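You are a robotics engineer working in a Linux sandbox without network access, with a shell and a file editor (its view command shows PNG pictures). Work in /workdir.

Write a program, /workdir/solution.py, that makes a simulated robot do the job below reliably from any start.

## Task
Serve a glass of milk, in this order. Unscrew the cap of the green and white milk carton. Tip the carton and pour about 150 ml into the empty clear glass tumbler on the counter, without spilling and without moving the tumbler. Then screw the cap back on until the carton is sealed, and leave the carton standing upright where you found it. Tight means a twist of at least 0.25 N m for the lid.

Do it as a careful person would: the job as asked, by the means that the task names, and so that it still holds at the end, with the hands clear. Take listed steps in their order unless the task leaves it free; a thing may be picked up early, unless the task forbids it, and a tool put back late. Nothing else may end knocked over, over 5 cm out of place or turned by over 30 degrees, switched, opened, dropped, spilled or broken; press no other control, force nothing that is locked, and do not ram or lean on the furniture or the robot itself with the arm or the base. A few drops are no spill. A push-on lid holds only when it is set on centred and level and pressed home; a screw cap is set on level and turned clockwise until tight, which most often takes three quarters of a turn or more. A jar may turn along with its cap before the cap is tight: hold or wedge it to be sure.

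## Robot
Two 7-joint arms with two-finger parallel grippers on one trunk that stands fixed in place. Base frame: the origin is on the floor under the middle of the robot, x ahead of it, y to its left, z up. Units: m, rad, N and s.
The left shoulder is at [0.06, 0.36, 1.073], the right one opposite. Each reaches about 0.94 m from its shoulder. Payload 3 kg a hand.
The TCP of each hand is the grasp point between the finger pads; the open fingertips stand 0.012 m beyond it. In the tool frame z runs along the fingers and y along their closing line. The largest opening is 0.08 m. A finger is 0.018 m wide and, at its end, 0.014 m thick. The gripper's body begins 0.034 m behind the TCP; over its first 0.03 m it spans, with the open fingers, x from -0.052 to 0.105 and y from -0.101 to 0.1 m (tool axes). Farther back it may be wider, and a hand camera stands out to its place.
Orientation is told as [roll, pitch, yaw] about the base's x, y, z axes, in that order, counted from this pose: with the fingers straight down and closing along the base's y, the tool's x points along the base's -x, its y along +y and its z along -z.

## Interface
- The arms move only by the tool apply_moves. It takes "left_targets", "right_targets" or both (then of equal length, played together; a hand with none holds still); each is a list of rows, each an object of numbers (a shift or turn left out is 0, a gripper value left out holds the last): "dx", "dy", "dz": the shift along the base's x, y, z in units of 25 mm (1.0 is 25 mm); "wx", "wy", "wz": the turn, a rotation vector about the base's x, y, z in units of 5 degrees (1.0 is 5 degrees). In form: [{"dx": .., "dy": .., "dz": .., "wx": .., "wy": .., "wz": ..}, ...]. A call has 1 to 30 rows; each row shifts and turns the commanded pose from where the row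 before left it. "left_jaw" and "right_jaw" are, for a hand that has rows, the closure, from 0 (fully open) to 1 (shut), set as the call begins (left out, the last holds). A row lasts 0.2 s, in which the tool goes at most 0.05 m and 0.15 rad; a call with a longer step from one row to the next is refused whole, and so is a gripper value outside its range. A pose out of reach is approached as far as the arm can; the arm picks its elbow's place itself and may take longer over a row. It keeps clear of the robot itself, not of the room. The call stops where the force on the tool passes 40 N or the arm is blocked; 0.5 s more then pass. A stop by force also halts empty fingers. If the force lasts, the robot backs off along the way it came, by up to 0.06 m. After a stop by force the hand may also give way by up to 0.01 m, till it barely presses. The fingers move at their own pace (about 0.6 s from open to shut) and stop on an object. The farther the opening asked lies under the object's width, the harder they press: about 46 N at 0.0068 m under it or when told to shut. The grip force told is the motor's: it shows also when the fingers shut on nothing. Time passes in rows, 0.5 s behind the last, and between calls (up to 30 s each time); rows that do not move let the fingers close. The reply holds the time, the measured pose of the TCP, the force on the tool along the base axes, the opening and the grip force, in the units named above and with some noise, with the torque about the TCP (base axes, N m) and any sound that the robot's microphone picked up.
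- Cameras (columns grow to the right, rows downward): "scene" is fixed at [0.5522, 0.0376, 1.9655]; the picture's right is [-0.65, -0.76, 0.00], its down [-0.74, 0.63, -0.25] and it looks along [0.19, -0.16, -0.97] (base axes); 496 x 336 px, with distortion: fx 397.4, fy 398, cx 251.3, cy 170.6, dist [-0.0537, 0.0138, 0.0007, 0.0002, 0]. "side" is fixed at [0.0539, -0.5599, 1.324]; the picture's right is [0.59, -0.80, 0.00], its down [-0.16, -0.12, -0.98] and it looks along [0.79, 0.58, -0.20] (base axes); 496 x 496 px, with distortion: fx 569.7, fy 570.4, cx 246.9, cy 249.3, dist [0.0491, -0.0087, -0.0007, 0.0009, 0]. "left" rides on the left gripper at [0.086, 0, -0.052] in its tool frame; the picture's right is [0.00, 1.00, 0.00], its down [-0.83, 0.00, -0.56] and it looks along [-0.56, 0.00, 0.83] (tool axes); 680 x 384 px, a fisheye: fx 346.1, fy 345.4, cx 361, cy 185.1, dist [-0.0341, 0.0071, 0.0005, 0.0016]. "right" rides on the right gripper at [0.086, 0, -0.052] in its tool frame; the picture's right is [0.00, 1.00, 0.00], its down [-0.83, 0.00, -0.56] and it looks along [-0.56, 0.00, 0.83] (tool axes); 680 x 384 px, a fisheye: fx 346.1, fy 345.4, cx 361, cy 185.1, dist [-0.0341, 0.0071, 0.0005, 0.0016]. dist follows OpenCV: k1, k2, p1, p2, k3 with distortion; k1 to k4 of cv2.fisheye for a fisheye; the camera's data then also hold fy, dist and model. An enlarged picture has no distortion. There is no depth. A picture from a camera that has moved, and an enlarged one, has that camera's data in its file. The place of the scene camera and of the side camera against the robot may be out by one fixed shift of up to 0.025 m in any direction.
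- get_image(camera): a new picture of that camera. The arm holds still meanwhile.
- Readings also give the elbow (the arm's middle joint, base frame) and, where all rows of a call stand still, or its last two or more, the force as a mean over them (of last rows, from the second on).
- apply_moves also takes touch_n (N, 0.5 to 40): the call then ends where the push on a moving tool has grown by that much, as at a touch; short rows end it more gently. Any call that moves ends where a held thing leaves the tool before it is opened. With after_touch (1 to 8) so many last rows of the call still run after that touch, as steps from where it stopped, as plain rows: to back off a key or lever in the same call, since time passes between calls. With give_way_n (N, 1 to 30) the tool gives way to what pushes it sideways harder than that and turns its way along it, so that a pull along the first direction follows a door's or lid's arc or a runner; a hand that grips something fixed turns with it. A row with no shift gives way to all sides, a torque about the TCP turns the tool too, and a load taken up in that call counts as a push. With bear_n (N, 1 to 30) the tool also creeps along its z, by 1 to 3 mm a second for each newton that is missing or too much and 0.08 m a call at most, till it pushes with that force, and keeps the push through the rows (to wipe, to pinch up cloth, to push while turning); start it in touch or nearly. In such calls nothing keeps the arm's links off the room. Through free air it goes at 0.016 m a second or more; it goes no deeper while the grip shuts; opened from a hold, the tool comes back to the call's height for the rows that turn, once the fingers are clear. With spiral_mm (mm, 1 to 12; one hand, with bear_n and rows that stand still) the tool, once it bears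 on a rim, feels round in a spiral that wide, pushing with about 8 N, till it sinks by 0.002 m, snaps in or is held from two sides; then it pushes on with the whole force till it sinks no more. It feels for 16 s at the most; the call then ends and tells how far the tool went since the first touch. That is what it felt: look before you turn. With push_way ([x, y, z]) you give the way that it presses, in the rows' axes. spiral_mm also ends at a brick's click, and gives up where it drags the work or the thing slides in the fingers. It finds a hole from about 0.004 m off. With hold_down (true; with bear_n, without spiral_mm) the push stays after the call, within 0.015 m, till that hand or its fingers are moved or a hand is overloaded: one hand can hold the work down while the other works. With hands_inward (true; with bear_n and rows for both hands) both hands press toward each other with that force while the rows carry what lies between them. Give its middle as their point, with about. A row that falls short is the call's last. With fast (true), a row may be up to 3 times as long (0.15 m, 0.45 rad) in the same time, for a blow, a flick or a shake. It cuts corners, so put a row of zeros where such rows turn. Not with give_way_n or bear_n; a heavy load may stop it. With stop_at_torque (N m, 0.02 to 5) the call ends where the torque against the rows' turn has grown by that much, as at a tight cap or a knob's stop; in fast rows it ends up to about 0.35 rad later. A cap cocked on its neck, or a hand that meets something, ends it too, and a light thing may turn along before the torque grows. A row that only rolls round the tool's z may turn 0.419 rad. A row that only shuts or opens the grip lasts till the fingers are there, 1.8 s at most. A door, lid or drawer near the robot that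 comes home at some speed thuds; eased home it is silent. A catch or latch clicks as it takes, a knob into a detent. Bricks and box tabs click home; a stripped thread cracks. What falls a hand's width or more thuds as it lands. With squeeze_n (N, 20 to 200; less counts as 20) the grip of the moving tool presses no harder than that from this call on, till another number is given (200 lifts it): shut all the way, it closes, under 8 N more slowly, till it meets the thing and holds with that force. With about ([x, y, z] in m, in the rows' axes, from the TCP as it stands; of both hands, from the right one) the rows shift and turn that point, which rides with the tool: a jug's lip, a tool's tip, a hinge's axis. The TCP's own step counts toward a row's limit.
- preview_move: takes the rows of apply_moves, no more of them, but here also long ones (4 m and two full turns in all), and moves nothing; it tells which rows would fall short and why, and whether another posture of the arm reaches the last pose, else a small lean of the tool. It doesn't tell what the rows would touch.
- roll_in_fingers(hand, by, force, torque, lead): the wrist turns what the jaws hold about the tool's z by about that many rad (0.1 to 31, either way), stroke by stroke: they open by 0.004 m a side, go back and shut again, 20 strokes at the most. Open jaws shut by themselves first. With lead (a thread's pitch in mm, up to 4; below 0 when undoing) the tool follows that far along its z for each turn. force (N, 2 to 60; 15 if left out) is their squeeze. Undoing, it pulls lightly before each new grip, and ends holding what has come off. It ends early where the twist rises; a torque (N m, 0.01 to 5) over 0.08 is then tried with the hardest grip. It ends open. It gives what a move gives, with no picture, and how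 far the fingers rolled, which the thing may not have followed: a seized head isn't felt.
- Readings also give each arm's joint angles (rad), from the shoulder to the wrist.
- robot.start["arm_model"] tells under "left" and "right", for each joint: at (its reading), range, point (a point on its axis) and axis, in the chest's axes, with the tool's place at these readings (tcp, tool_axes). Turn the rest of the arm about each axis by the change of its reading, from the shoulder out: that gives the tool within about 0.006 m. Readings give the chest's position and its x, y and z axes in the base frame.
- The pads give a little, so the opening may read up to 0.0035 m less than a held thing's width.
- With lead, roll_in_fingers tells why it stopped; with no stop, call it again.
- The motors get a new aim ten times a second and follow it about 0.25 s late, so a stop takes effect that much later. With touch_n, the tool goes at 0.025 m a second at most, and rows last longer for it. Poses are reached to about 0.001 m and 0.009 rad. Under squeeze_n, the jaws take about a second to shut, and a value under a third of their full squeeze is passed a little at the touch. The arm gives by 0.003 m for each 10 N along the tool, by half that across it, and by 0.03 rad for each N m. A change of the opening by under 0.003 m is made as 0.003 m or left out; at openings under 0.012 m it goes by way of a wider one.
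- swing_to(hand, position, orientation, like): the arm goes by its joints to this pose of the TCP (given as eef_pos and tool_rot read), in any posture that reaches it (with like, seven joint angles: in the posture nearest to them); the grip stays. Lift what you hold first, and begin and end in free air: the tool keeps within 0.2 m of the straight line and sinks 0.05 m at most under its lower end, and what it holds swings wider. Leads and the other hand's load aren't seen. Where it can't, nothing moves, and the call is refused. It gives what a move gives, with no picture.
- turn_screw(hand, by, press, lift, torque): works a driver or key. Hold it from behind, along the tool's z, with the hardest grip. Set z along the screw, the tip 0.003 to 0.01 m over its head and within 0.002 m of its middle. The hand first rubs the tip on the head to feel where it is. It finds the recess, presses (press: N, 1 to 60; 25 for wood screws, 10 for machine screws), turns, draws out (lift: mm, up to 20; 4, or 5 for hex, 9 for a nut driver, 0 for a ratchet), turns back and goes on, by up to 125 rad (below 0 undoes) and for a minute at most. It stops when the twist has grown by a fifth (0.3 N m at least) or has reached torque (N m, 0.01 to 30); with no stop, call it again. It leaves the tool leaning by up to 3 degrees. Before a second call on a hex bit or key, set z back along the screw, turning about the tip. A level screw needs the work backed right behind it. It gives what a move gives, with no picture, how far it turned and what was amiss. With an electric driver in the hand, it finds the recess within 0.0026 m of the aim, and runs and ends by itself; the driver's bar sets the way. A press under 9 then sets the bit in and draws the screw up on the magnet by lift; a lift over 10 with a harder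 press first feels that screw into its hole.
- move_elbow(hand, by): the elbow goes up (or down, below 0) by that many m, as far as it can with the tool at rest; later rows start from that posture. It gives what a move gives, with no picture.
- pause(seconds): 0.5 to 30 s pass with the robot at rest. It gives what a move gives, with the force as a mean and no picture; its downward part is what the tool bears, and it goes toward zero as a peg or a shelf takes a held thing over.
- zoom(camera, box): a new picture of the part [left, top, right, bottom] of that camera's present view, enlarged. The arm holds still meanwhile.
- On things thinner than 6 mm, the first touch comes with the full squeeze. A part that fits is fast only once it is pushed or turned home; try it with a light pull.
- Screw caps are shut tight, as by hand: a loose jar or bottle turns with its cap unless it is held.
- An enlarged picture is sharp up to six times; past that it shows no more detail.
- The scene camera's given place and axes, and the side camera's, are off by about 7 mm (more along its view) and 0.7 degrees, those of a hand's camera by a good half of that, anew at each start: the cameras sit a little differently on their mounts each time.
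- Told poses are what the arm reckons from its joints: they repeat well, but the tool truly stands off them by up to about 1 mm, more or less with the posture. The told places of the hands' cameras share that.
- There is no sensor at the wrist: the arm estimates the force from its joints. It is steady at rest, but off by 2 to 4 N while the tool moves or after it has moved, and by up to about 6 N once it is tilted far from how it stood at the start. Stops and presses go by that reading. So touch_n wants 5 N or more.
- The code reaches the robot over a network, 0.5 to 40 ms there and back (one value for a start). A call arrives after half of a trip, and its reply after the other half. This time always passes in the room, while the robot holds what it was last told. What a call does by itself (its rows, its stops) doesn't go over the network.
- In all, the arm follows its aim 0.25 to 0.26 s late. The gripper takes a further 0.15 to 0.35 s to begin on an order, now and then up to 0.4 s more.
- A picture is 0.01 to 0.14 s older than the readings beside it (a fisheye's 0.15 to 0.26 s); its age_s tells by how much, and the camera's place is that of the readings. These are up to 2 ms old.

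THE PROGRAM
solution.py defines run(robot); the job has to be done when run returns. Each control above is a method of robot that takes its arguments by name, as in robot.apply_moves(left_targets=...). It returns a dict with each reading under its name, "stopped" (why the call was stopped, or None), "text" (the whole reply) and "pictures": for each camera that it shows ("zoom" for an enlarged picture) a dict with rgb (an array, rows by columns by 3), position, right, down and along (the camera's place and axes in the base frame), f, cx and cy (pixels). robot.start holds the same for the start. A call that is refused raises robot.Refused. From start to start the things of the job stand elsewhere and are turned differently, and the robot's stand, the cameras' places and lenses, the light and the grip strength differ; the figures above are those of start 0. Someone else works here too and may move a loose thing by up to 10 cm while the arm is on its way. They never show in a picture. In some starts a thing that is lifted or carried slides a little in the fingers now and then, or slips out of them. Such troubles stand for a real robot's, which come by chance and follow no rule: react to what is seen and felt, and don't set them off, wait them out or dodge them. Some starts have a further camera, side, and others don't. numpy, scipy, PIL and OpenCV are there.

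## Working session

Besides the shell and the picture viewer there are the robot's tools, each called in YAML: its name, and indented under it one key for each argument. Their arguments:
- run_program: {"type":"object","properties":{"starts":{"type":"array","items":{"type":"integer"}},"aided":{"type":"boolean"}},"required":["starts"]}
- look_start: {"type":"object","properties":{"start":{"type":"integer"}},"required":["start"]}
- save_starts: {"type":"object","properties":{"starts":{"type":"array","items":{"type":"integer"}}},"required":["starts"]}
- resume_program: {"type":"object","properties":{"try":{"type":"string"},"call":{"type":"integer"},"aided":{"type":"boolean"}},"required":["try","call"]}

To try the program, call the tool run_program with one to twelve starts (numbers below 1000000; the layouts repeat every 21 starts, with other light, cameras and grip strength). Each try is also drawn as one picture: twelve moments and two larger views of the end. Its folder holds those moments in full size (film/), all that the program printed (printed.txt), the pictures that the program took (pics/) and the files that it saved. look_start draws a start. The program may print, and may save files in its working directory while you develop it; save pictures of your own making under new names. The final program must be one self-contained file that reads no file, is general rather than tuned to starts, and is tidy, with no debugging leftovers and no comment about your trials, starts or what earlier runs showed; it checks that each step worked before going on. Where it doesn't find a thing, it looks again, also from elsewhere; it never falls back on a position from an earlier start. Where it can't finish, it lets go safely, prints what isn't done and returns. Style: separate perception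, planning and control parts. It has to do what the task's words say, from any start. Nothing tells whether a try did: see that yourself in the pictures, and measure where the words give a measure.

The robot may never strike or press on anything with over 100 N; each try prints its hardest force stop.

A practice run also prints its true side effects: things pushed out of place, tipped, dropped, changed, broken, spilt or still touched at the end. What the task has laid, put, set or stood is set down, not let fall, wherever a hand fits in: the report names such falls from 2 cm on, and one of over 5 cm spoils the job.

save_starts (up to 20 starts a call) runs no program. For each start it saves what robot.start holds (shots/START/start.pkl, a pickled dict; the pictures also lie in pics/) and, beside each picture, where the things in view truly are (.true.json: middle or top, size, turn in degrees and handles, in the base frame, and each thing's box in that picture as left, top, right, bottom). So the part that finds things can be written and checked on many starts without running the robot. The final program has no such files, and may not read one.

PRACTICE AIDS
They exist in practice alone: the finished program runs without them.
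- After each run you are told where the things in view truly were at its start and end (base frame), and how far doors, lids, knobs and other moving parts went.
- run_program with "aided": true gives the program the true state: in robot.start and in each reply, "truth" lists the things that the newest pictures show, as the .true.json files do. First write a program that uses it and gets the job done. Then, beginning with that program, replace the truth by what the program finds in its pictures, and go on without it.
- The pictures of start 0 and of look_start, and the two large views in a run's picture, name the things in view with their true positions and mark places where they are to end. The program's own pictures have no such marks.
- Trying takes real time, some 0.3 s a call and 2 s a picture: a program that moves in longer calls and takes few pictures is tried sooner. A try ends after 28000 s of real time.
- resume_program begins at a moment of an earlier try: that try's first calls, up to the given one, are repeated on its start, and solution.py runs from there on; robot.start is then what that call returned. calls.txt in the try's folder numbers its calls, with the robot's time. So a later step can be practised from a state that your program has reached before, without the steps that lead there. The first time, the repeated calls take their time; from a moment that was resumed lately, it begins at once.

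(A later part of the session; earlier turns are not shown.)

```bash
cd /workdir; ls; ls runs | tail -20; cat dev/build.sh; cat dev/sum.sh; cd runs; ../dev/sum.sh 036_* | head -150
```

```text
dev
pics
runs
shots
solution.py
src
src_bak_1
start0
v
034_start71
034_start72
034_start73
034_start75
034_start77
035_start58
035_start67
035_start69
036_start10018
036_start1009
036_start11019
036_start12020
036_start2010
036_start3011
036_start4012
036_start5013
036_start6014
036_start7015
036_start8016
036_start9017
#!/bin/bash
cd /workdir; python - "$@" <<'P'
import glob,sys
parts=[open(f).read().strip('\n') for f in sorted(glob.glob('src/*.py'))]
s='\n\n\n'.join(parts)+'\n'
for f in sys.argv[1:]: s+=open(f).read()
open('solution.py','w').write(s)
P
python -m pyflakes solution.py 2>/dev/null || python -c "import ast;ast.parse(open('solution.py').read())"; wc solution.py
#!/bin/bash
cd /workdir/runs
for r in "$@"; do echo "== $r"
grep -E "^ *\[[0-9. ]+\] (! |REFUSED|MISS|plan |homing |tighten |start_thread |carton_unmoved False|carton_seen_at False|> recover)|^Not|^The|Traceback|STOP" $r/log.txt | grep -v -E "come off|as was asked" | sed 's/^ *//' | cut -c1-200
grep " read " $r/log.txt | tail -1 | sed 's/^ *//'
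echo "rises:" $(grep "nudge 0.008" $r/log.txt | awk '{print $6}') "| max swing off" $(grep " swing " $r/log.txt | python -c "
import sys,re
print(max(abs(float(x)) for l in sys.stdin for x in re.findall(r'-?\d+\.\d*',l.split('off')[1].split(']')[0])))") "| min grip q" $(grep " update " $r/log.txt | sed 's/.*q=//' | cut -c1-4 | sort | head -1) "| last slide" $(grep " update " $r/log.txt | tail -1 | sed 's/.*q=//;s/milk.*//')
done
== 036_start10018
[27 51.0] plan right cost 1.19 neck 0.093 yaw -16 end [ 0.58    0.02    1.06   -0.2724] cap_yaw -0.58 move False (3.4s)
[168 253.5] start_thread True  
[206 287.8] tighten 340 deg 
[130 188.5] read 156 ml q=0.60 tilt 52.7 age 0.212 Fz -10.9 
rises: 3.5 | max swing off 0.0351 | min grip q 0.87 | last slide 1.00 [-2.3 2.3] -3.4
== 036_start1009
[27 50.8] plan right cost 1.18 neck 0.093 yaw -16 end [ 0.58    0.02    1.06   -0.2734] cap_yaw -0.58 move False (3.4s)
[175 257.1] start_thread True  
[204 285.0] tighten 268 deg 
[136 192.7] read 156 ml q=0.56 tilt 56.1 age 0.205 Fz -5.5 
rises: 3.0 | max swing off 0.0374 | min grip q 0.89 | last slide 0.99 [-4.1 1.1] -3.6
== 036_start11019
[27 51.9] plan left cost 2.79 neck 0.093 yaw 39 end [ 0.58   -0.02    1.06    0.1721] cap_yaw 0.58 move False (2.3s)
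[182 255.7] start_thread True  
[212 285.0] tighten 272 deg 
[146 199.0] read 156 ml q=0.68 tilt 58.8 age 0.247 Fz -7.3 
rises: 4.3 | max swing off 0.0129 | min grip q 0.93 | last slide 0.97 [-0.5 -0. ] -0.3
== 036_start12020
[27 51.2] plan left cost 0.89 neck 0.093 yaw 40 end [ 0.58   -0.1     1.06    0.6986] cap_yaw 0.47 move False (4.0s)
[173 252.6] start_thread True  
[201 280.2] tighten 264 deg 
[137 195.5] read 151 ml q=0.72 tilt 55.6 age 0.217 Fz -9.1 
rises: 3.9 | max swing off 0.0313 | min grip q 0.94 | last slide 0.97 [-0.1 -0.1] 0.7
== 036_start2010
[27 50.7] plan left cost 2.73 neck 0.093 yaw 39 end [ 0.58   -0.02    1.06    0.1849] cap_yaw 0.58 move False (2.4s)
[174 246.5] start_thread True  
[202 274.9] tighten 264 deg 
[138 190.4] read 151 ml q=0.77 tilt 55.6 age 0.227 Fz -6.1 
rises: 3.9 | max swing off 0.0107 | min grip q 0.90 | last slide 0.98 [-1.5 1.9] -2.6
== 036_start3011
[27 51.6] plan left cost 0.89 neck 0.093 yaw 40 end [ 0.58   -0.1     1.06    0.6967] cap_yaw 0.47 move False (3.4s)
[166 251.5] start_thread True  
[195 279.9] tighten 273 deg 
[130 193.6] read 153 ml q=0.74 tilt 52.4 age 0.161 Fz -7.1 
rises: 4.2 | max swing off 0.0219 | min grip q 0.94 | last slide 0.98 [-0.9 0. ] -4.6
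== 036_start4012
[27 51.0] plan right cost 1.18 neck 0.093 yaw -16 end [ 0.58    0.02    1.06   -0.2866] cap_yaw -0.58 move False (3.4s)
[179 269.4] start_thread True  
[211 299.0] tighten 292 deg 
[133 188.9] read 156 ml q=0.58 tilt 55.0 age 0.219 Fz -7.5 
rises: 6.7 7.0 3.6 | max swing off 0.0371 | min grip q 0.54 | last slide 0.96 [-1.3 1.5] -0.8
== 036_start5013
[27 51.0] plan left cost 2.77 neck 0.093 yaw 39 end [ 0.58   -0.02    1.06    0.1803] cap_yaw 0.58 move False (2.4s)
[181 254.1] start_thread True  
[216 286.2] tighten 312 deg 
[145 196.4] read 160 ml q=0.75 tilt 59.0 age 0.21 Fz -3.6 
rises: 4.8 | max swing off 0.0122 | min grip q 0.74 | last slide 0.78 [-3.5 1. ] 0.1 (0.4s)
== 036_start6014
[27 51.0] plan left cost 0.89 neck 0.093 yaw 40 end [ 0.58   -0.1     1.06    0.7022] cap_yaw 0.47 move False (4.3s)
[167 248.7] start_thread True  
[196 276.9] tighten 264 deg 
[131 192.4] read 153 ml q=0.67 tilt 52.7 age 0.207 Fz -5.6 
rises: 3.2 | max swing off 0.0212 | min grip q 0.86 | last slide 0.97 [-0.3 0.1] -3.1
== 036_start7015
[27 51.6] plan right cost 1.18 neck 0.093 yaw -15 end [ 0.58    0.02    1.06   -0.2677] cap_yaw -0.58 move False (3.1s)
[172 265.9] start_thread True  
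[209 301.5] tighten 336 deg 
[131 193.6] read 158 ml q=0.58 tilt 53.5 age 0.18 Fz 1.0 
rises: 7.4 4.1 | max swing off 0.0325 | min grip q 0.84 | last slide 0.90 [0.1 0.3] 0.0
== 036_start8016
[27 50.2] plan left cost 2.73 neck 0.093 yaw 39 end [ 0.58   -0.02    1.06    0.1776] cap_yaw 0.58 move False (2.7s)
[171 244.8] start_thread True  
[200 272.0] tighten 268 deg 
[135 188.8] read 153 ml q=0.75 tilt 54.8 age 0.188 Fz -7.7 
rises: 4.2 | max swing off 0.0242 | min grip q 0.97 | last slide 1.00 [-0.4 0.2] 0.0
== 036_start9017
[27 52.6] plan left cost 0.89 neck 0.093 yaw 40 end [ 0.58  -0.1    1.06   0.701] cap_yaw 0.47 move False (3.7s)
[170 249.9] start_thread True  
[199 277.9] tighten 272 deg 
[134 192.9] read 156 ml q=0.70 tilt 54.8 age 0.257 Fz -4.4 
rises: 3.9 | max swing off 0.0389 | min grip q 0.93 | last slide 0.96 [-0.5 0. ] 0.2
```

```bash
cd /workdir; cat src/a_head.py src/b_see.py
```

```text
"""Serve a glass of milk with two arms.

One hand (the holder) takes the carton by its sides and keeps it to the end.  The other
(the helper) unscrews the cap, sets it on the counter, watches the level in the glass
through its camera while the holder pours, and screws the cap on again.

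A pose is [x, y, z, yaw, pitch, spin]: from fingers straight down, the tool is pitched
forward, then turned about the vertical, and spun about its own z.
"""
import contextlib
import itertools
import time
import warnings
from dataclasses import dataclass, replace

import cv2
import numpy as np
from scipy import ndimage, optimize
from scipy.spatial.transform import Rotation

# The things of the job (m, ml, N m).
COUNTER_Z = 0.900
WORKTOP = (0.56, -0.50), (1.04, 0.50)   # corners of the region within reach that is searched
EDGE_BAND = 0.007           # width of the bright band along the counter's front
FREE_DEPTH = 0.165          # strip along the counter's front that no handle or knob reaches
APPLIANCE_DEPTH = 0.215     # from the counter's front to the appliances on it
APPLIANCE_TOP = 1.20
CARTON_SIDE = 0.068
CARTON_ROUNDING = 0.003
CARTON_HEIGHT = 0.2215
SHOULDER_HEIGHT = 0.219
NECK_HEIGHT = 0.233
NECK_RADIUS = 0.0107
FLANGE_DROP = 0.011         # from the neck's top down to the rim of the white flange
FLANGE_RADIUS = 0.0155
CAP_TOP = 0.236
CAP_SKIRT = 0.008           # from the neck's top down to the rim of the shut cap
CAP_HEIGHT = 0.011
CAP_RADIUS = 0.013
THREAD_PITCH_MM = 3.0
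GLASS_HEIGHT = 0.092
GLASS_RADIUS = 0.040
GLASS_FLOOR = 0.0115
GLASS_ML_PER_M = 3550.0     # milk that the glass takes for its level to rise
RIM_HEIGHT = 0.091
RIM_RADIUS = 0.0387
WANTED_ML = 150.0
SEALED_TORQUE = 0.25

# The robot.
HANDS = ("left", "right")
SIDE = {"left": 1.0, "right": -1.0}
OTHER = {"left": "right", "right": "left"}
JAW_SPAN = 0.080
EYE_IN_TOOL = np.array([0.086, 0.0, -0.052])
EYE_LEAN = np.radians(34.1)
FINGERS_DOWN = np.diag([-1.0, 1.0, -1.0])
UP = np.array([0.0, 0.0, 1.0])


class Trouble(Exception):
    """A step that could not be done."""


class Slipped(Trouble):
    """A held thing has left the fingers of a hand, or sits too badly in them to go on."""

    def __init__(self, hand):
        super().__init__(f"what the {hand} hand held has slipped")
        self.hand = hand


# ----------------------------------------------------------------------------- geometry

def unit(v):
    return v / np.linalg.norm(v, axis=-1, keepdims=True)


def heading(angle):
    angle = np.asarray(angle, float)
    return np.stack([np.cos(angle), np.sin(angle), np.zeros_like(angle)], -1)


def wrapped(angle, period=2 * np.pi):
    return (angle + period / 2) % period - period / 2


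def turn(vector):
    return Rotation.from_rotvec(vector).as_matrix()


def turn_between(start, end):
    return Rotation.from_matrix(end @ np.swapaxes(start, -1, -2)).as_rotvec()


def nearest_rotation(matrix):
    u, _, vt = np.linalg.svd(matrix)
    return u @ vt


def pose_axes(pose):
    pose = np.asarray(pose, float)
    angles = pose[..., 3:].reshape(-1, 3) * [1, -1, -1]
    return (Rotation.from_euler("ZYZ", angles).as_matrix() @ FINGERS_DOWN).reshape(pose.shape[:-1] + (3, 3))


def in_base(pose, points):
    """Base-frame places of tool-frame points, for any number of poses."""
    pose = np.asarray(pose, float)
    return pose[..., None, :3] + np.atleast_2d(points) @ np.swapaxes(pose_axes(pose), -1, -2)


def shifted(pose, by):
    return np.asarray(pose, float) + np.concatenate([by, np.zeros(3)])


def circle(centre, radius, count=48):
    return np.asarray(centre, float) + radius * heading(np.arange(count) * 2 * np.pi / count)


def between(waypoints, steps):
    """Poses along the legs of a path (or of a batch of paths), without its first pose."""
    waypoints = np.asarray(waypoints, float)
    share = np.arange(1, steps + 1)[:, None] / steps
    legs = waypoints[..., :-1, None, :] + share * np.diff(waypoints, axis=-2)[..., None, :]
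    return legs.reshape(waypoints.shape[:-2] + (-1, 6))


# ----------------------------------------------------------------------------- perception

class View:
    """One picture with its camera; mount is the camera's shift and turn from its told place."""

    def __init__(self, picture, mount=np.zeros(6)):
        self.picture, self.mount = picture, mount
        self.rgb = np.asarray(picture["rgb"], np.float32)
        self.log = np.log(self.rgb + 12)
        self.grey = self.log.mean(2)
        axes = nearest_rotation(np.column_stack([picture["right"], picture["down"], picture["along"]]))
        self.position = np.asarray(picture["position"], float) + axes @ mount[:3]
        self.axes = axes @ turn(mount[3:])
        self.focal = np.array([picture["f"], picture.get("fy", picture["f"])])
        self.centre = np.array([picture["cx"], picture["cy"]])
        self.dist = np.asarray(picture.get("dist", np.zeros(5)), float)
        self.fisheye = picture.get("model") == "fisheye"

    def project(self, points):
        x, y, z = np.moveaxis((points - self.position) @ self.axes, -1, 0)
        k = self.dist
        if self.fisheye:
            off = np.hypot(x, y) + 1e-12
            angle = np.arctan2(off, z)
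            scale = angle * np.polyval([*k[3::-1], 1], angle ** 2) / off
            flat = x * scale, y * scale
        else:
            x, y = x / np.maximum(z, 1e-6), y / np.maximum(z, 1e-6)
            r2 = np.minimum(x * x + y * y, 2.0)
            scale = np.polyval([k[4], k[1], k[0], 1], r2)
            flat = (x * scale + 2 * k[2] * x * y + k[3] * (r2 + 2 * x * x),
                    y * scale + 2 * k[3] * x * y + k[2] * (r2 + 2 * y * y))
        return np.stack(flat, -1) * self.focal + self.centre

    def shows(self, pixels):
        inside = np.all((pixels > 2) & (pixels < np.array(self.grey.shape[::-1]) - 3), -1)
        return inside & (np.linalg.norm((pixels - self.centre) / self.focal, axis=-1) < 0.97)

    def sample(self, image, points):
        """Values of one of this view's images at a table of points, and where they are in sight."""
        pixels = self.project(points).astype(np.float32)
        return cv2.remap(image, pixels, None, cv2.INTER_LINEAR), self.shows(pixels)


def level_grid(low, high, z, step):
    """Points of a level plane: rows go along x and columns along y."""
    x, y = np.meshgrid(np.arange(low[0], high[0], step), np.arange(low[1], high[1], step), indexing="ij")
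    return np.stack([x, y, np.full_like(x, z)], -1)


def blur(image, sigma):
    return cv2.GaussianBlur(image, (0, 0), sigma)


def summit(scores):
    """Row and column of the highest score, to a fraction of a step; None if it is on the border."""
    row, column = np.unravel_index(np.argmax(scores), scores.shape)
    if not (0 < row < scores.shape[0] - 1 and 0 < column < scores.shape[1] - 1):
        return None
    lines = scores[row - 1:row + 2, column], scores[row, column - 1:column + 2]
    return np.array([row, column]) + [(a - c) / (2 * (a - 2 * b + c) - 1e-12) for a, b, c in lines]


def counter_pattern(view, grid):
    flat, seen = view.sample(view.grey, grid)
    return blur(flat, 0.7) - blur(flat, 6), seen


def pattern_matches(views, reach):
    """Rows (view, view, place in the one, place in the other) of spots of the counter's pattern."""
    step, half = 0.0015, 14
    grid = level_grid(*WORKTOP, COUNTER_Z, step)
    patterns, seen = zip(*(counter_pattern(view, grid) for view in views))
    wide = half + int(reach / step)
    matches = []
    for row, column in itertools.product(*(range(wide, size - wide, 2 * half) for size in grid.shape[:2])):
        patch, window = (np.s_[row - k:row + k + 1, column - k:column + k + 1] for k in (half, wide))
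        for a, b in itertools.combinations([k for k in range(len(views)) if seen[k][window].all()], 2):
            scores = cv2.matchTemplate(patterns[b][window], patterns[a][patch], cv2.TM_CCOEFF_NORMED)
            best = summit(scores)
            if best is not None and scores.max() > 0.75:
                place = grid[row, column]
                matches.append((a, b, place, place + step * np.append(best - wide + half, 0)))
    return matches


def calibrate(pictures):
    """Mounts of the hand cameras that make their pictures of the counter agree.

    pictures lists (hand, picture).  Returns the mounts, the corrected views and the spots that agree;
    None if too little of the counter is seen.
    """
    count = len(pictures)
    spread = np.concatenate([np.tile([0.003] * 3 + [0.006] * 3, 2), np.tile([0.0005] * 3 + [0.001] * 3, count)])
    owner = np.kron(np.hstack([np.eye(2)[[HANDS.index(hand) for hand, _ in pictures]], np.eye(count)]), np.eye(6))
    owner = owner.reshape(count, 6, -1)
    errors = np.zeros(len(spread))
    corrected = lambda: [View(picture, part @ errors) for (_, picture), part in zip(pictures, owner)]

    def sensitivity(view, place):
        ray = place - view.position
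        onto_counter = (np.eye(3) - np.outer(ray / ray[2], UP))[:2]
        return onto_counter @ np.hstack([view.axes, np.cross(view.axes.T, ray).T])

    for reach, scales in ((0.020, (0.008, 0.004, 0.002, 0.001, 0.001)), (0.006, (0.001, 0.0007, 0.0005, 0.0005))):
        views = corrected()
        matches = pattern_matches(views, reach)
        if len(matches) < 50:
            return None
        slope = np.array([sensitivity(views[a], p) @ owner[a] - sensitivity(views[b], q) @ owner[b]
                          for a, b, p, q in matches])
        wanted = np.array([(q - p)[:2] for _, _, p, q in matches]) + slope @ errors
        for scale in scales:
            miss = np.linalg.norm(slope @ errors - wanted, axis=1)
            weight = np.repeat(1 / (scale ** 2 * (1 + (miss / scale) ** 2) ** 2), 2) / 4
            rows = slope.reshape(-1, len(errors))
            errors = np.linalg.solve(rows.T * weight @ rows + np.diag(spread ** -2), rows.T * weight @ wanted.ravel())
    spots = np.array([match[2] for match, off in zip(matches, miss) if off < 0.001])
    return dict(zip(HANDS, errors[:12].reshape(2, 6))), corrected(), spots


def edge_offsets(view, pixels, reach, thin):
    """For each stretch of an outline: its normal, how far along it an edge lies (px), and how clear that is."""
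    along = unit(np.gradient(pixels, axis=1))
    normal = np.stack([-along[..., 1], along[..., 0]], -1)
    offsets = np.arange(-int(2 * reach) - 6, int(2 * reach) + 7) / 2
    places = (pixels[:, :, None] + offsets[:, None] * normal[:, :, None]).astype(np.float32)
    colours = cv2.remap(view.rgb, places.reshape(-1, len(offsets), 2), None, cv2.INTER_LINEAR,
                        borderMode=cv2.BORDER_REPLICATE)
    profile = colours.reshape(places.shape[:3] + (3,)).mean(1)
    change = np.linalg.norm(ndimage.gaussian_filter1d(profile, 2.0, axis=1, order=1 + thin), axis=2)
    change *= (5 + 10 * thin) / (np.linalg.norm(ndimage.gaussian_filter1d(profile, 4.0, axis=1), axis=2) + 40)
    best = np.argmax((change * np.exp(-0.5 * (offsets / reach) ** 2))[:, 5:-5], 1) + 5
    rows = np.arange(len(best))
    for _ in range(2):
        best += np.argmax([change[rows, best + k] for k in (-1, 0, 1)], 0) - 1
    a, b, c = (change[rows, best + k] for k in (-1, 0, 1))
    peak = (b >= a) & (b >= c)
    return normal, offsets[best] + peak * (a - c) / (4 * (a - 2 * b + c) - 1e-9), peak * b / (b + 0.1)


def fit_outline(views, outline, guess, spread, reaches, thin=False):
    """Parameters that lay an outline onto the edges (or thin lines) in the views, and how well they do.

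    outline(parameters, view) gives stretches of points and which of them face the camera.
    spread is the uncertainty of the guess and reaches are the distances (m) searched in turn.
    """
    guess, spread = np.array(guess, float), np.array(spread, float)
    change = np.zeros(len(guess))
    for reach in reaches:
        slopes, offsets, clear, scales = [], [], [], []
        for view in views:
            points, facing = outline(guess + change * spread, view)
            pixels = view.project(points)
            keep = facing & view.shows(pixels).all(1)
            if not keep.any():
                continue
            scale = max(reach * view.focal[0] / np.linalg.norm(points[keep].mean((0, 1)) - view.position), 1.5)
            normal, offset, clearness = edge_offsets(view, pixels[keep], scale, thin)
            moved = [view.project(outline(guess + (change + nudge) * spread, view)[0][keep])
                     for nudge in 0.01 * np.eye(len(guess))]
            slopes.append(np.sum((moved - pixels[keep]) * normal, -1).mean(-1).T / 0.01)
            offsets.append(offset)
            clear.append(clearness)
            scales.append(np.full(len(offset), scale))
        if not slopes:
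            return guess, 0.0
        slope, offset, clearness, scale = map(np.concatenate, (slopes, offsets, clear, scales))
        wanted = offset + slope @ change
        for tolerance in (scale, scale / 2, scale / 2, scale / 3, scale / 3):
            weight = clearness / (tolerance ** 2 * (1 + ((slope @ change - wanted) / tolerance) ** 2) ** 2)
            change = np.linalg.solve(slope.T * weight @ slope + np.eye(len(guess)), slope.T * weight @ wanted)
    return guess + change * spread, np.mean(clearness * (np.abs(slope @ change - wanted) < scale / 2))


def stretches(start, end, count):
    share = (np.arange(count)[:, None] + np.linspace(0.1, 0.9, 6)) / count
    return start + share[..., None] * (end - start)


def arcs(centre, radius, count):
    return circle(centre, radius, 6 * count).reshape(count, 6, 3)


def carton_outline(parameters, view):
    """Edges of a carton that stands at x, y and yaw."""
    x, y, yaw = parameters
    half, rounding, top = CARTON_SIDE / 2, CARTON_ROUNDING, CARTON_HEIGHT
    foot, parts, facing = np.array([x, y, COUNTER_Z]), [], []
    normals = heading(yaw + np.pi / 2 * np.arange(4))
    lit = normals @ (view.position - foot) > half
    above = view.position[2] > COUNTER_Z + top + 0.05
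    for k, (normal, across) in enumerate(zip(normals, np.roll(normals, -1, 0))):
        corner = foot + (half - rounding) * (normal + across)
        aside = unit(np.cross(UP, corner - view.position))
        corner = corner + rounding * aside * np.sign(aside @ (normal + across))
        side = stretches(foot + half * normal - 0.027 * across, foot + half * normal + 0.027 * across, 3)
        parts += [stretches(corner + 0.01 * UP, corner + 0.2 * UP, 8), side + top * UP, side]
        facing += [lit[k] != lit[(k + 1) % 4]] * 8 + [above and not lit[k]] * 3 + [lit[k]] * 3
    return np.concatenate(parts), np.array(facing)


def greenness(view):
    return np.clip((view.log[..., 1] - np.maximum(view.log[..., 0], view.log[..., 2]) - 0.08) / 0.15, 0, 1)


def find_carton(views):
    """x, y and yaw of the standing carton, from its green square top and then its edges; and the fit's quality."""
    step = 0.003
    grid = level_grid(*WORKTOP, COUNTER_Z + CARTON_HEIGHT, step)
    green, seen = map(np.array, zip(*(view.sample(greenness(view), grid) for view in views)))
    share = ((green * seen).sum(0) / np.maximum(seen.sum(0), len(views) / 4)).astype(np.float32) ** 2
    local = level_grid((-20 * step,) * 2, (20.5 * step,) * 2, 0, step)
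    yaws, scores = np.radians(np.arange(-45, 45, 5)), []
    for yaw in yaws:
        out = np.abs(local @ heading([yaw, yaw + np.pi / 2]).T).max(-1) - CARTON_SIDE / 2
        inside, around = out < 0, (out > 0) & (out < 0.012)
        scores.append(cv2.filter2D(share, -1, inside / inside.sum() - around / around.sum()))
    k, row, column = np.unravel_index(np.argmax(scores), np.shape(scores))
    away = unit(grid[row, column, :2] - np.mean([view.position[:2] for view in views], 0))
    fits = [fit_outline(views, carton_outline, [*(grid[row, column, :2] + depth * away), yaws[k]], (0.015, 0.015, 0.15),
                        (0.008, 0.008, 0.005, 0.003, 0.002)) for depth in (0, 0.012, 0.024, 0.036, 0.048)]
    return max(fits, key=lambda fit: fit[1])


def carton_corners(foot, yaw):
    ring = foot + CARTON_SIDE / np.sqrt(2) * heading(yaw + np.pi / 4 + np.pi / 2 * np.arange(4))
    return np.vstack([ring, ring + CARTON_HEIGHT * UP])


def carton_seen_at(view, foot, yaw):
    """Whether a near view shows the carton standing at that place."""
    place, quality = fit_outline([view], carton_outline, [*foot[:2], yaw], (0.005, 0.005, 0.05),
                                 (0.006, 0.004, 0.002, 0.0012))
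    return quality > 0.3 and np.linalg.norm(place[:2] - foot[:2]) < 0.007


def carton_unmoved(before, now, foot):
    """Whether two pictures of a fixed camera show the green top of the carton at the same place."""
    top = foot + CARTON_HEIGHT * UP
    scale, middle = before.focal[0] / np.linalg.norm(top - before.position), tuple(before.project(top))
    size, reach = int(0.13 * scale), 4
    patch = cv2.getRectSubPix(greenness(before), (size, size), middle)
    window = cv2.getRectSubPix(greenness(now), (size + 2 * reach, size + 2 * reach), middle)
    scores = cv2.matchTemplate(window, patch, cv2.TM_CCOEFF_NORMED)
    best = summit(scores)
    return best is not None and scores.max() > 0.75 and np.linalg.norm(best - reach) < 0.003 * scale


def find_edge(views, spots):
    """x of the counter's front: where the bright band ends that lies just ahead of its pattern."""
    front = np.percentile(spots[:, 0], 5)
    grid = level_grid((front - 0.06, -0.3), (front + 0.04, 0.3), COUNTER_Z, 0.002)
    flat, seen = map(np.hstack, zip(*(view.sample(view.grey, grid) for view in views)))
    slope = np.gradient(flat, axis=0)[:, seen.all(0)]
    return grid[np.argmin(np.median(slope, 1)), 0, 0] - EDGE_BAND


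def open_view(view, hidden):
    """1 where the picture is not covered by the body that has these corners."""
    mask = np.ones(view.grey.shape, np.float32)
    if hidden is not None:
        cv2.fillConvexPoly(mask, cv2.convexHull(view.project(hidden).astype(np.int32)), 0)
    return mask


def rim_scores(views, grid, hidden):
    """For each point of a grid at the height of the glass's rim: how well thin lines ring it."""
    step = grid[1, 0, 0] - grid[0, 0, 0]
    half = int(RIM_RADIUS / step) + 3
    x, y = np.mgrid[-half:half + 1, -half:half + 1] * step
    ring = np.exp(-0.5 * ((np.hypot(x, y) - RIM_RADIUS) / 0.0012) ** 2)
    ring, double = ring / ring.sum(), 2 * np.arctan2(y, x)
    lines, cover = 0, 0
    for view in views:
        flat, seen = view.sample(view.grey, grid)
        seen = seen * view.sample(open_view(view, hidden), grid)[0]
        xx, xy, yy = (ndimage.gaussian_filter(flat, 0.0014 / step, order=order) for order in ((2, 0), (1, 1), (0, 2)))
        line = np.array([xx - yy, 2 * xy]) * np.sign(xx + yy)
        lines, cover = lines + seen * line / np.sqrt(np.sum(line ** 2, 0) + 0.03 ** 2), cover + seen
    around = lambda image, weights: cv2.filter2D(image, -1, weights, borderType=cv2.BORDER_CONSTANT)
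    return ((around(lines[0], ring * np.cos(double)) + around(lines[1], ring * np.sin(double)))
            / np.sqrt(len(views) * (around(cover, ring) + 0.1 * len(views))))


def rim_outline(parameters, view):
    return arcs([*parameters, COUNTER_Z + RIM_HEIGHT], RIM_RADIUS, 16), np.ones(16, bool)


def find_glass(views, hidden):
    """Middle of the glass's foot, and by what factor its rim outdoes the next best ring."""
    grid = level_grid(*WORKTOP, COUNTER_Z + RIM_HEIGHT, 0.0015)
    scores = rim_scores(views, grid, hidden)
    best = grid.reshape(-1, 3)[scores.argmax()]
    rival = scores[np.linalg.norm(grid - best, axis=-1) > 0.025].max()
    place, _ = fit_outline(views, rim_outline, best[:2], (0.004, 0.004), (0.004, 0.003, 0.002), thin=True)
    return np.append(place, COUNTER_Z), scores.max() / max(rival, 1e-3)


def glass_seen_at(views, foot):
    """Whether near views show the rim of the glass over that foot, about as well as any ring around."""
    grid = level_grid(foot[:2] - 0.15, foot[:2] + 0.15, COUNTER_Z + RIM_HEIGHT, 0.0015)
    scores = rim_scores(views, grid, None)
    return scores[np.linalg.norm(grid[..., :2] - foot[:2], axis=-1) < 0.009].max() > 0.7 * scores.max()


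def find_rim(view, glass):
    """The foot of the glass as one near view has it, from its rim; and the fit's quality."""
    def outline(foot, _):
        return arcs(foot + RIM_HEIGHT * UP, RIM_RADIUS, 16), np.ones(16, bool)
    return fit_outline([view], outline, glass, (0.002, 0.002, 0.003), (0.004, 0.003, 0.002), thin=True)


def slid(points, slide):
    """Tool-frame points of the carton after a slide: up, forward, a turn about the closing line, and aside."""
    up, forward, angle, aside = np.moveaxis(np.asarray(slide, float), -1, 0)[..., None]
    x, y, z = np.atleast_2d(points).T
    cos, sin = np.cos(angle), np.sin(angle)
    return np.stack([x * cos + z * sin + up, y + aside, z * cos - x * sin + forward], -1)


class GripWatch:
    """Follows how the carton slides in the fingers, by the print on the face that the holder's camera sees."""

    BLURS = (8.0, 3.0, 1.2)
    SCALE = np.array([0.001, 0.001, 0.015, 0.0005])

    def __init__(self, view, grasp, neck):
        self.first, self.grasp, self.slide, self.marks = view, grasp, np.zeros(4), None
        share = np.random.default_rng(0).random((30000, 3))
        self.face = neck - [NECK_HEIGHT - 0.16, 0.031, CARTON_SIDE / 2] + share * [0.058, 0.062, 0]
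        self.learn(view.picture)

    def learn(self, picture):
        """Takes the marks of the print from a picture that shows the carton at its present slide."""
        view, places = self.first, in_base(self.grasp, slid(self.face, self.slide))[None]
        sound = view.shows(view.project(places))[0] & (np.linalg.norm(places[0] - view.position, axis=1) > 0.026)
        self.marks = []
        for sigma in self.BLURS:
            values = view.sample(self._ink(View(picture), sigma), places)[0][0]
            bold = np.abs(values) > np.percentile(np.abs(values[sound]), 70)
            keep = np.flatnonzero(sound & bold)[:int(6000 / sigma)]
            self.marks.append((self.face[keep], values[keep]))

    @staticmethod
    def _ink(view, sigma):
        paper = view.rgb.min(2)
        return blur(paper, sigma) - blur(paper, 3 * sigma)

    def _likeness(self, ink, marks, slides):
        points, values = marks
        places = slid(points, np.atleast_2d(slides)) @ pose_axes(self.grasp).T + self.grasp[:3]
        now, seen = self.first.sample(ink, places)
        now = now * seen
        return now @ values / np.sqrt(np.sum(now ** 2, 1) * (values @ values) + 1e-9)

    def _refine(self, levels, slide):
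        """The slide that matches best near a guess, and its likeness, through ever sharper levels."""
        for ink, marks, sigma in levels:
            simplex = slide / self.SCALE + np.vstack([np.zeros(4), np.eye(4)]) * sigma / 8
            fit = optimize.minimize(lambda p: -self._likeness(ink, marks, p * self.SCALE)[0], simplex[0],
                                    method="Nelder-Mead", options=dict(initial_simplex=simplex, xatol=0.03, fatol=1e-3))
            slide = fit.x * self.SCALE
        return slide, -fit.fun

    def update(self, picture):
        """Measures the slide in a new picture, and returns how well the print matches (0 to 1)."""
        levels = [(self._ink(View(picture), sigma), marks, sigma) for marks, sigma in zip(self.marks, self.BLURS)]
        fits = [self._refine(levels[-1:], self.slide)]
        if fits[0][1] < 0.85:
            steps = np.array(list(itertools.product(np.arange(-12, 3, 1.5), (-2, 0, 2), np.arange(-6, 7, 1.5), [0])))
            tried = self.slide + steps * self.SCALE
            far = tried[np.argmax(self._likeness(*levels[0][:2], tried))]
            fits += [self._refine(levels[1:], self.slide), self._refine(levels, self.slide), self._refine(levels, far)]
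        self.slide, likeness = max(fits, key=lambda fit: fit[1])
        return likeness


def facing_arc(centre, radius, view, first, last, count):
    """Stretches of a level circle, between two angles (degrees) counted from the side that faces the camera."""
    line = view.position - centre
    angles = np.arctan2(line[1], line[0]) + np.radians(np.linspace(first, last, 6 * count))
    return (centre + radius * heading(angles)).reshape(count, 6, 3)


def find_spout(views, guess, capped):
    """Middle of the top of the upright carton's neck, from the white flange on the green top; and the fit's quality."""
    def outline(neck, view):
        inner = (facing_arc(neck - CAP_SKIRT * UP, CAP_RADIUS, view, -65, 65, 5) if capped
                 else facing_arc(neck, NECK_RADIUS, view, 125, 235, 5))
        points = np.concatenate([facing_arc(neck - FLANGE_DROP * UP, FLANGE_RADIUS, view, -100, 100, 10), inner])
        return points, np.ones(len(points), bool)

    shifts = level_grid((-0.015, -0.015), (0.015, 0.015), 0, 0.00075).reshape(-1, 3)
    contrast = 0
    for view, (margin, sign) in itertools.product(views, ((0.0012, 1), (-0.0012, -1))):
        ring = facing_arc(guess - FLANGE_DROP * UP, FLANGE_RADIUS + margin, view, -100, 100, 6).reshape(-1, 3)
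        green, seen = view.sample(greenness(view), ring + shifts[:, None])
        contrast = contrast + sign * (green * seen).mean(1)
    rough = guess + shifts[contrast.argmax()]
    return fit_outline(views, outline, rough, (0.002, 0.002, 0.001), (0.0012, 0.001, 0.0007))


def find_cap(view, guess, reach):
    """Middle of the foot of the cap that lies on the counter within reach of guess; None if it is not seen."""
    step = 0.0007
    grid = level_grid(guess[:2] - reach - 0.03, guess[:2] + reach + 0.03, COUNTER_Z + CAP_HEIGHT / 2, step)
    green, seen = view.sample(greenness(view), grid)
    ray = guess + CAP_HEIGHT / 2 * UP - view.position
    lean, along = CAP_HEIGHT / 2 * np.hypot(*ray[:2]) / abs(ray[2]), unit(ray * [1, 1, 0])
    local = level_grid((-40 * step,) * 2, (40.5 * step,) * 2, 0, step)
    out = np.linalg.norm(local - np.clip(local @ along, -lean, lean)[..., None] * along, axis=-1) - CAP_RADIUS
    inside, around = (out > -0.004) & (out < 0), (out > 0) & (out < 0.004)
    scores = cv2.filter2D(np.sqrt(green) * seen, -1, inside / inside.sum() - around / around.sum(),
                          borderType=cv2.BORDER_CONSTANT)
    best = summit(scores)
    if best is not None and scores.max() > 0.4:
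        return np.append(grid[0, 0, :2] + best * step, COUNTER_Z)


def milk_radius(height):
    """Inner radius of the tumbler at a height over its foot."""
    return 0.0336 + 0.049 * height


class LevelGauge:
    """Reads the milk in the glass from a camera that stands still, against a picture of the empty glass.

    The surface draws a line at the same height on the near and on the far wall.
    """

    STEP = 0.0005
    HEIGHTS = np.arange(0.002, 0.082, STEP)
    VOLUMES = GLASS_ML_PER_M * (HEIGHTS - GLASS_FLOOR)
    CLEAR = 0.35

    def __init__(self, empty, glass):
        foot = find_rim(empty, glass)[0]
        self.walls = [np.array([facing_arc(foot + h * UP, milk_radius(h), empty, *span, 10).reshape(-1, 3)
                                for h in self.HEIGHTS]) for span in ((-55, 55), (125, 235))]
        self.empty, self.before = empty, self._steps(empty)

    def _steps(self, view):
        """Change of colour with height, in ten strips of either wall."""
        colours = np.array([view.sample(view.log, wall)[0] for wall in self.walls])
        strips = colours.reshape(2, len(self.HEIGHTS), 10, 6, 3).mean(3)
        return 4 * ndimage.gaussian_filter1d(strips, 1.6, axis=1, order=1, mode="nearest")

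    def read(self, picture, most):
        """The milk (ml) up to the most that is possible, and how clear its lines are (0 to 1)."""
        steps = self._steps(View({**self.empty.picture, "rgb": picture["rgb"]}, self.empty.mount))
        new = np.minimum(np.linalg.norm(steps, axis=-1), np.linalg.norm(steps - self.before, axis=-1))
        new = np.maximum(new - 0.01, 0) / (new + 0.08)
        rows, strips = np.arange(len(self.HEIGHTS))[:, None], np.arange(10)
        lines = [np.broadcast_arrays(rows + slant * (strips - 4.5), strips) for slant in np.arange(-0.8, 0.81, 0.2)]
        near, far = (np.max([ndimage.map_coordinates(wall, line, order=1).mean(1) for line in lines], 0)
                     for wall in new)
        score = (near + ndimage.maximum_filter1d(far, 9)) / 2
        best = np.argmax(score * (self.VOLUMES > 6) * (self.VOLUMES < most))
        return self.VOLUMES[best], score[best]
```

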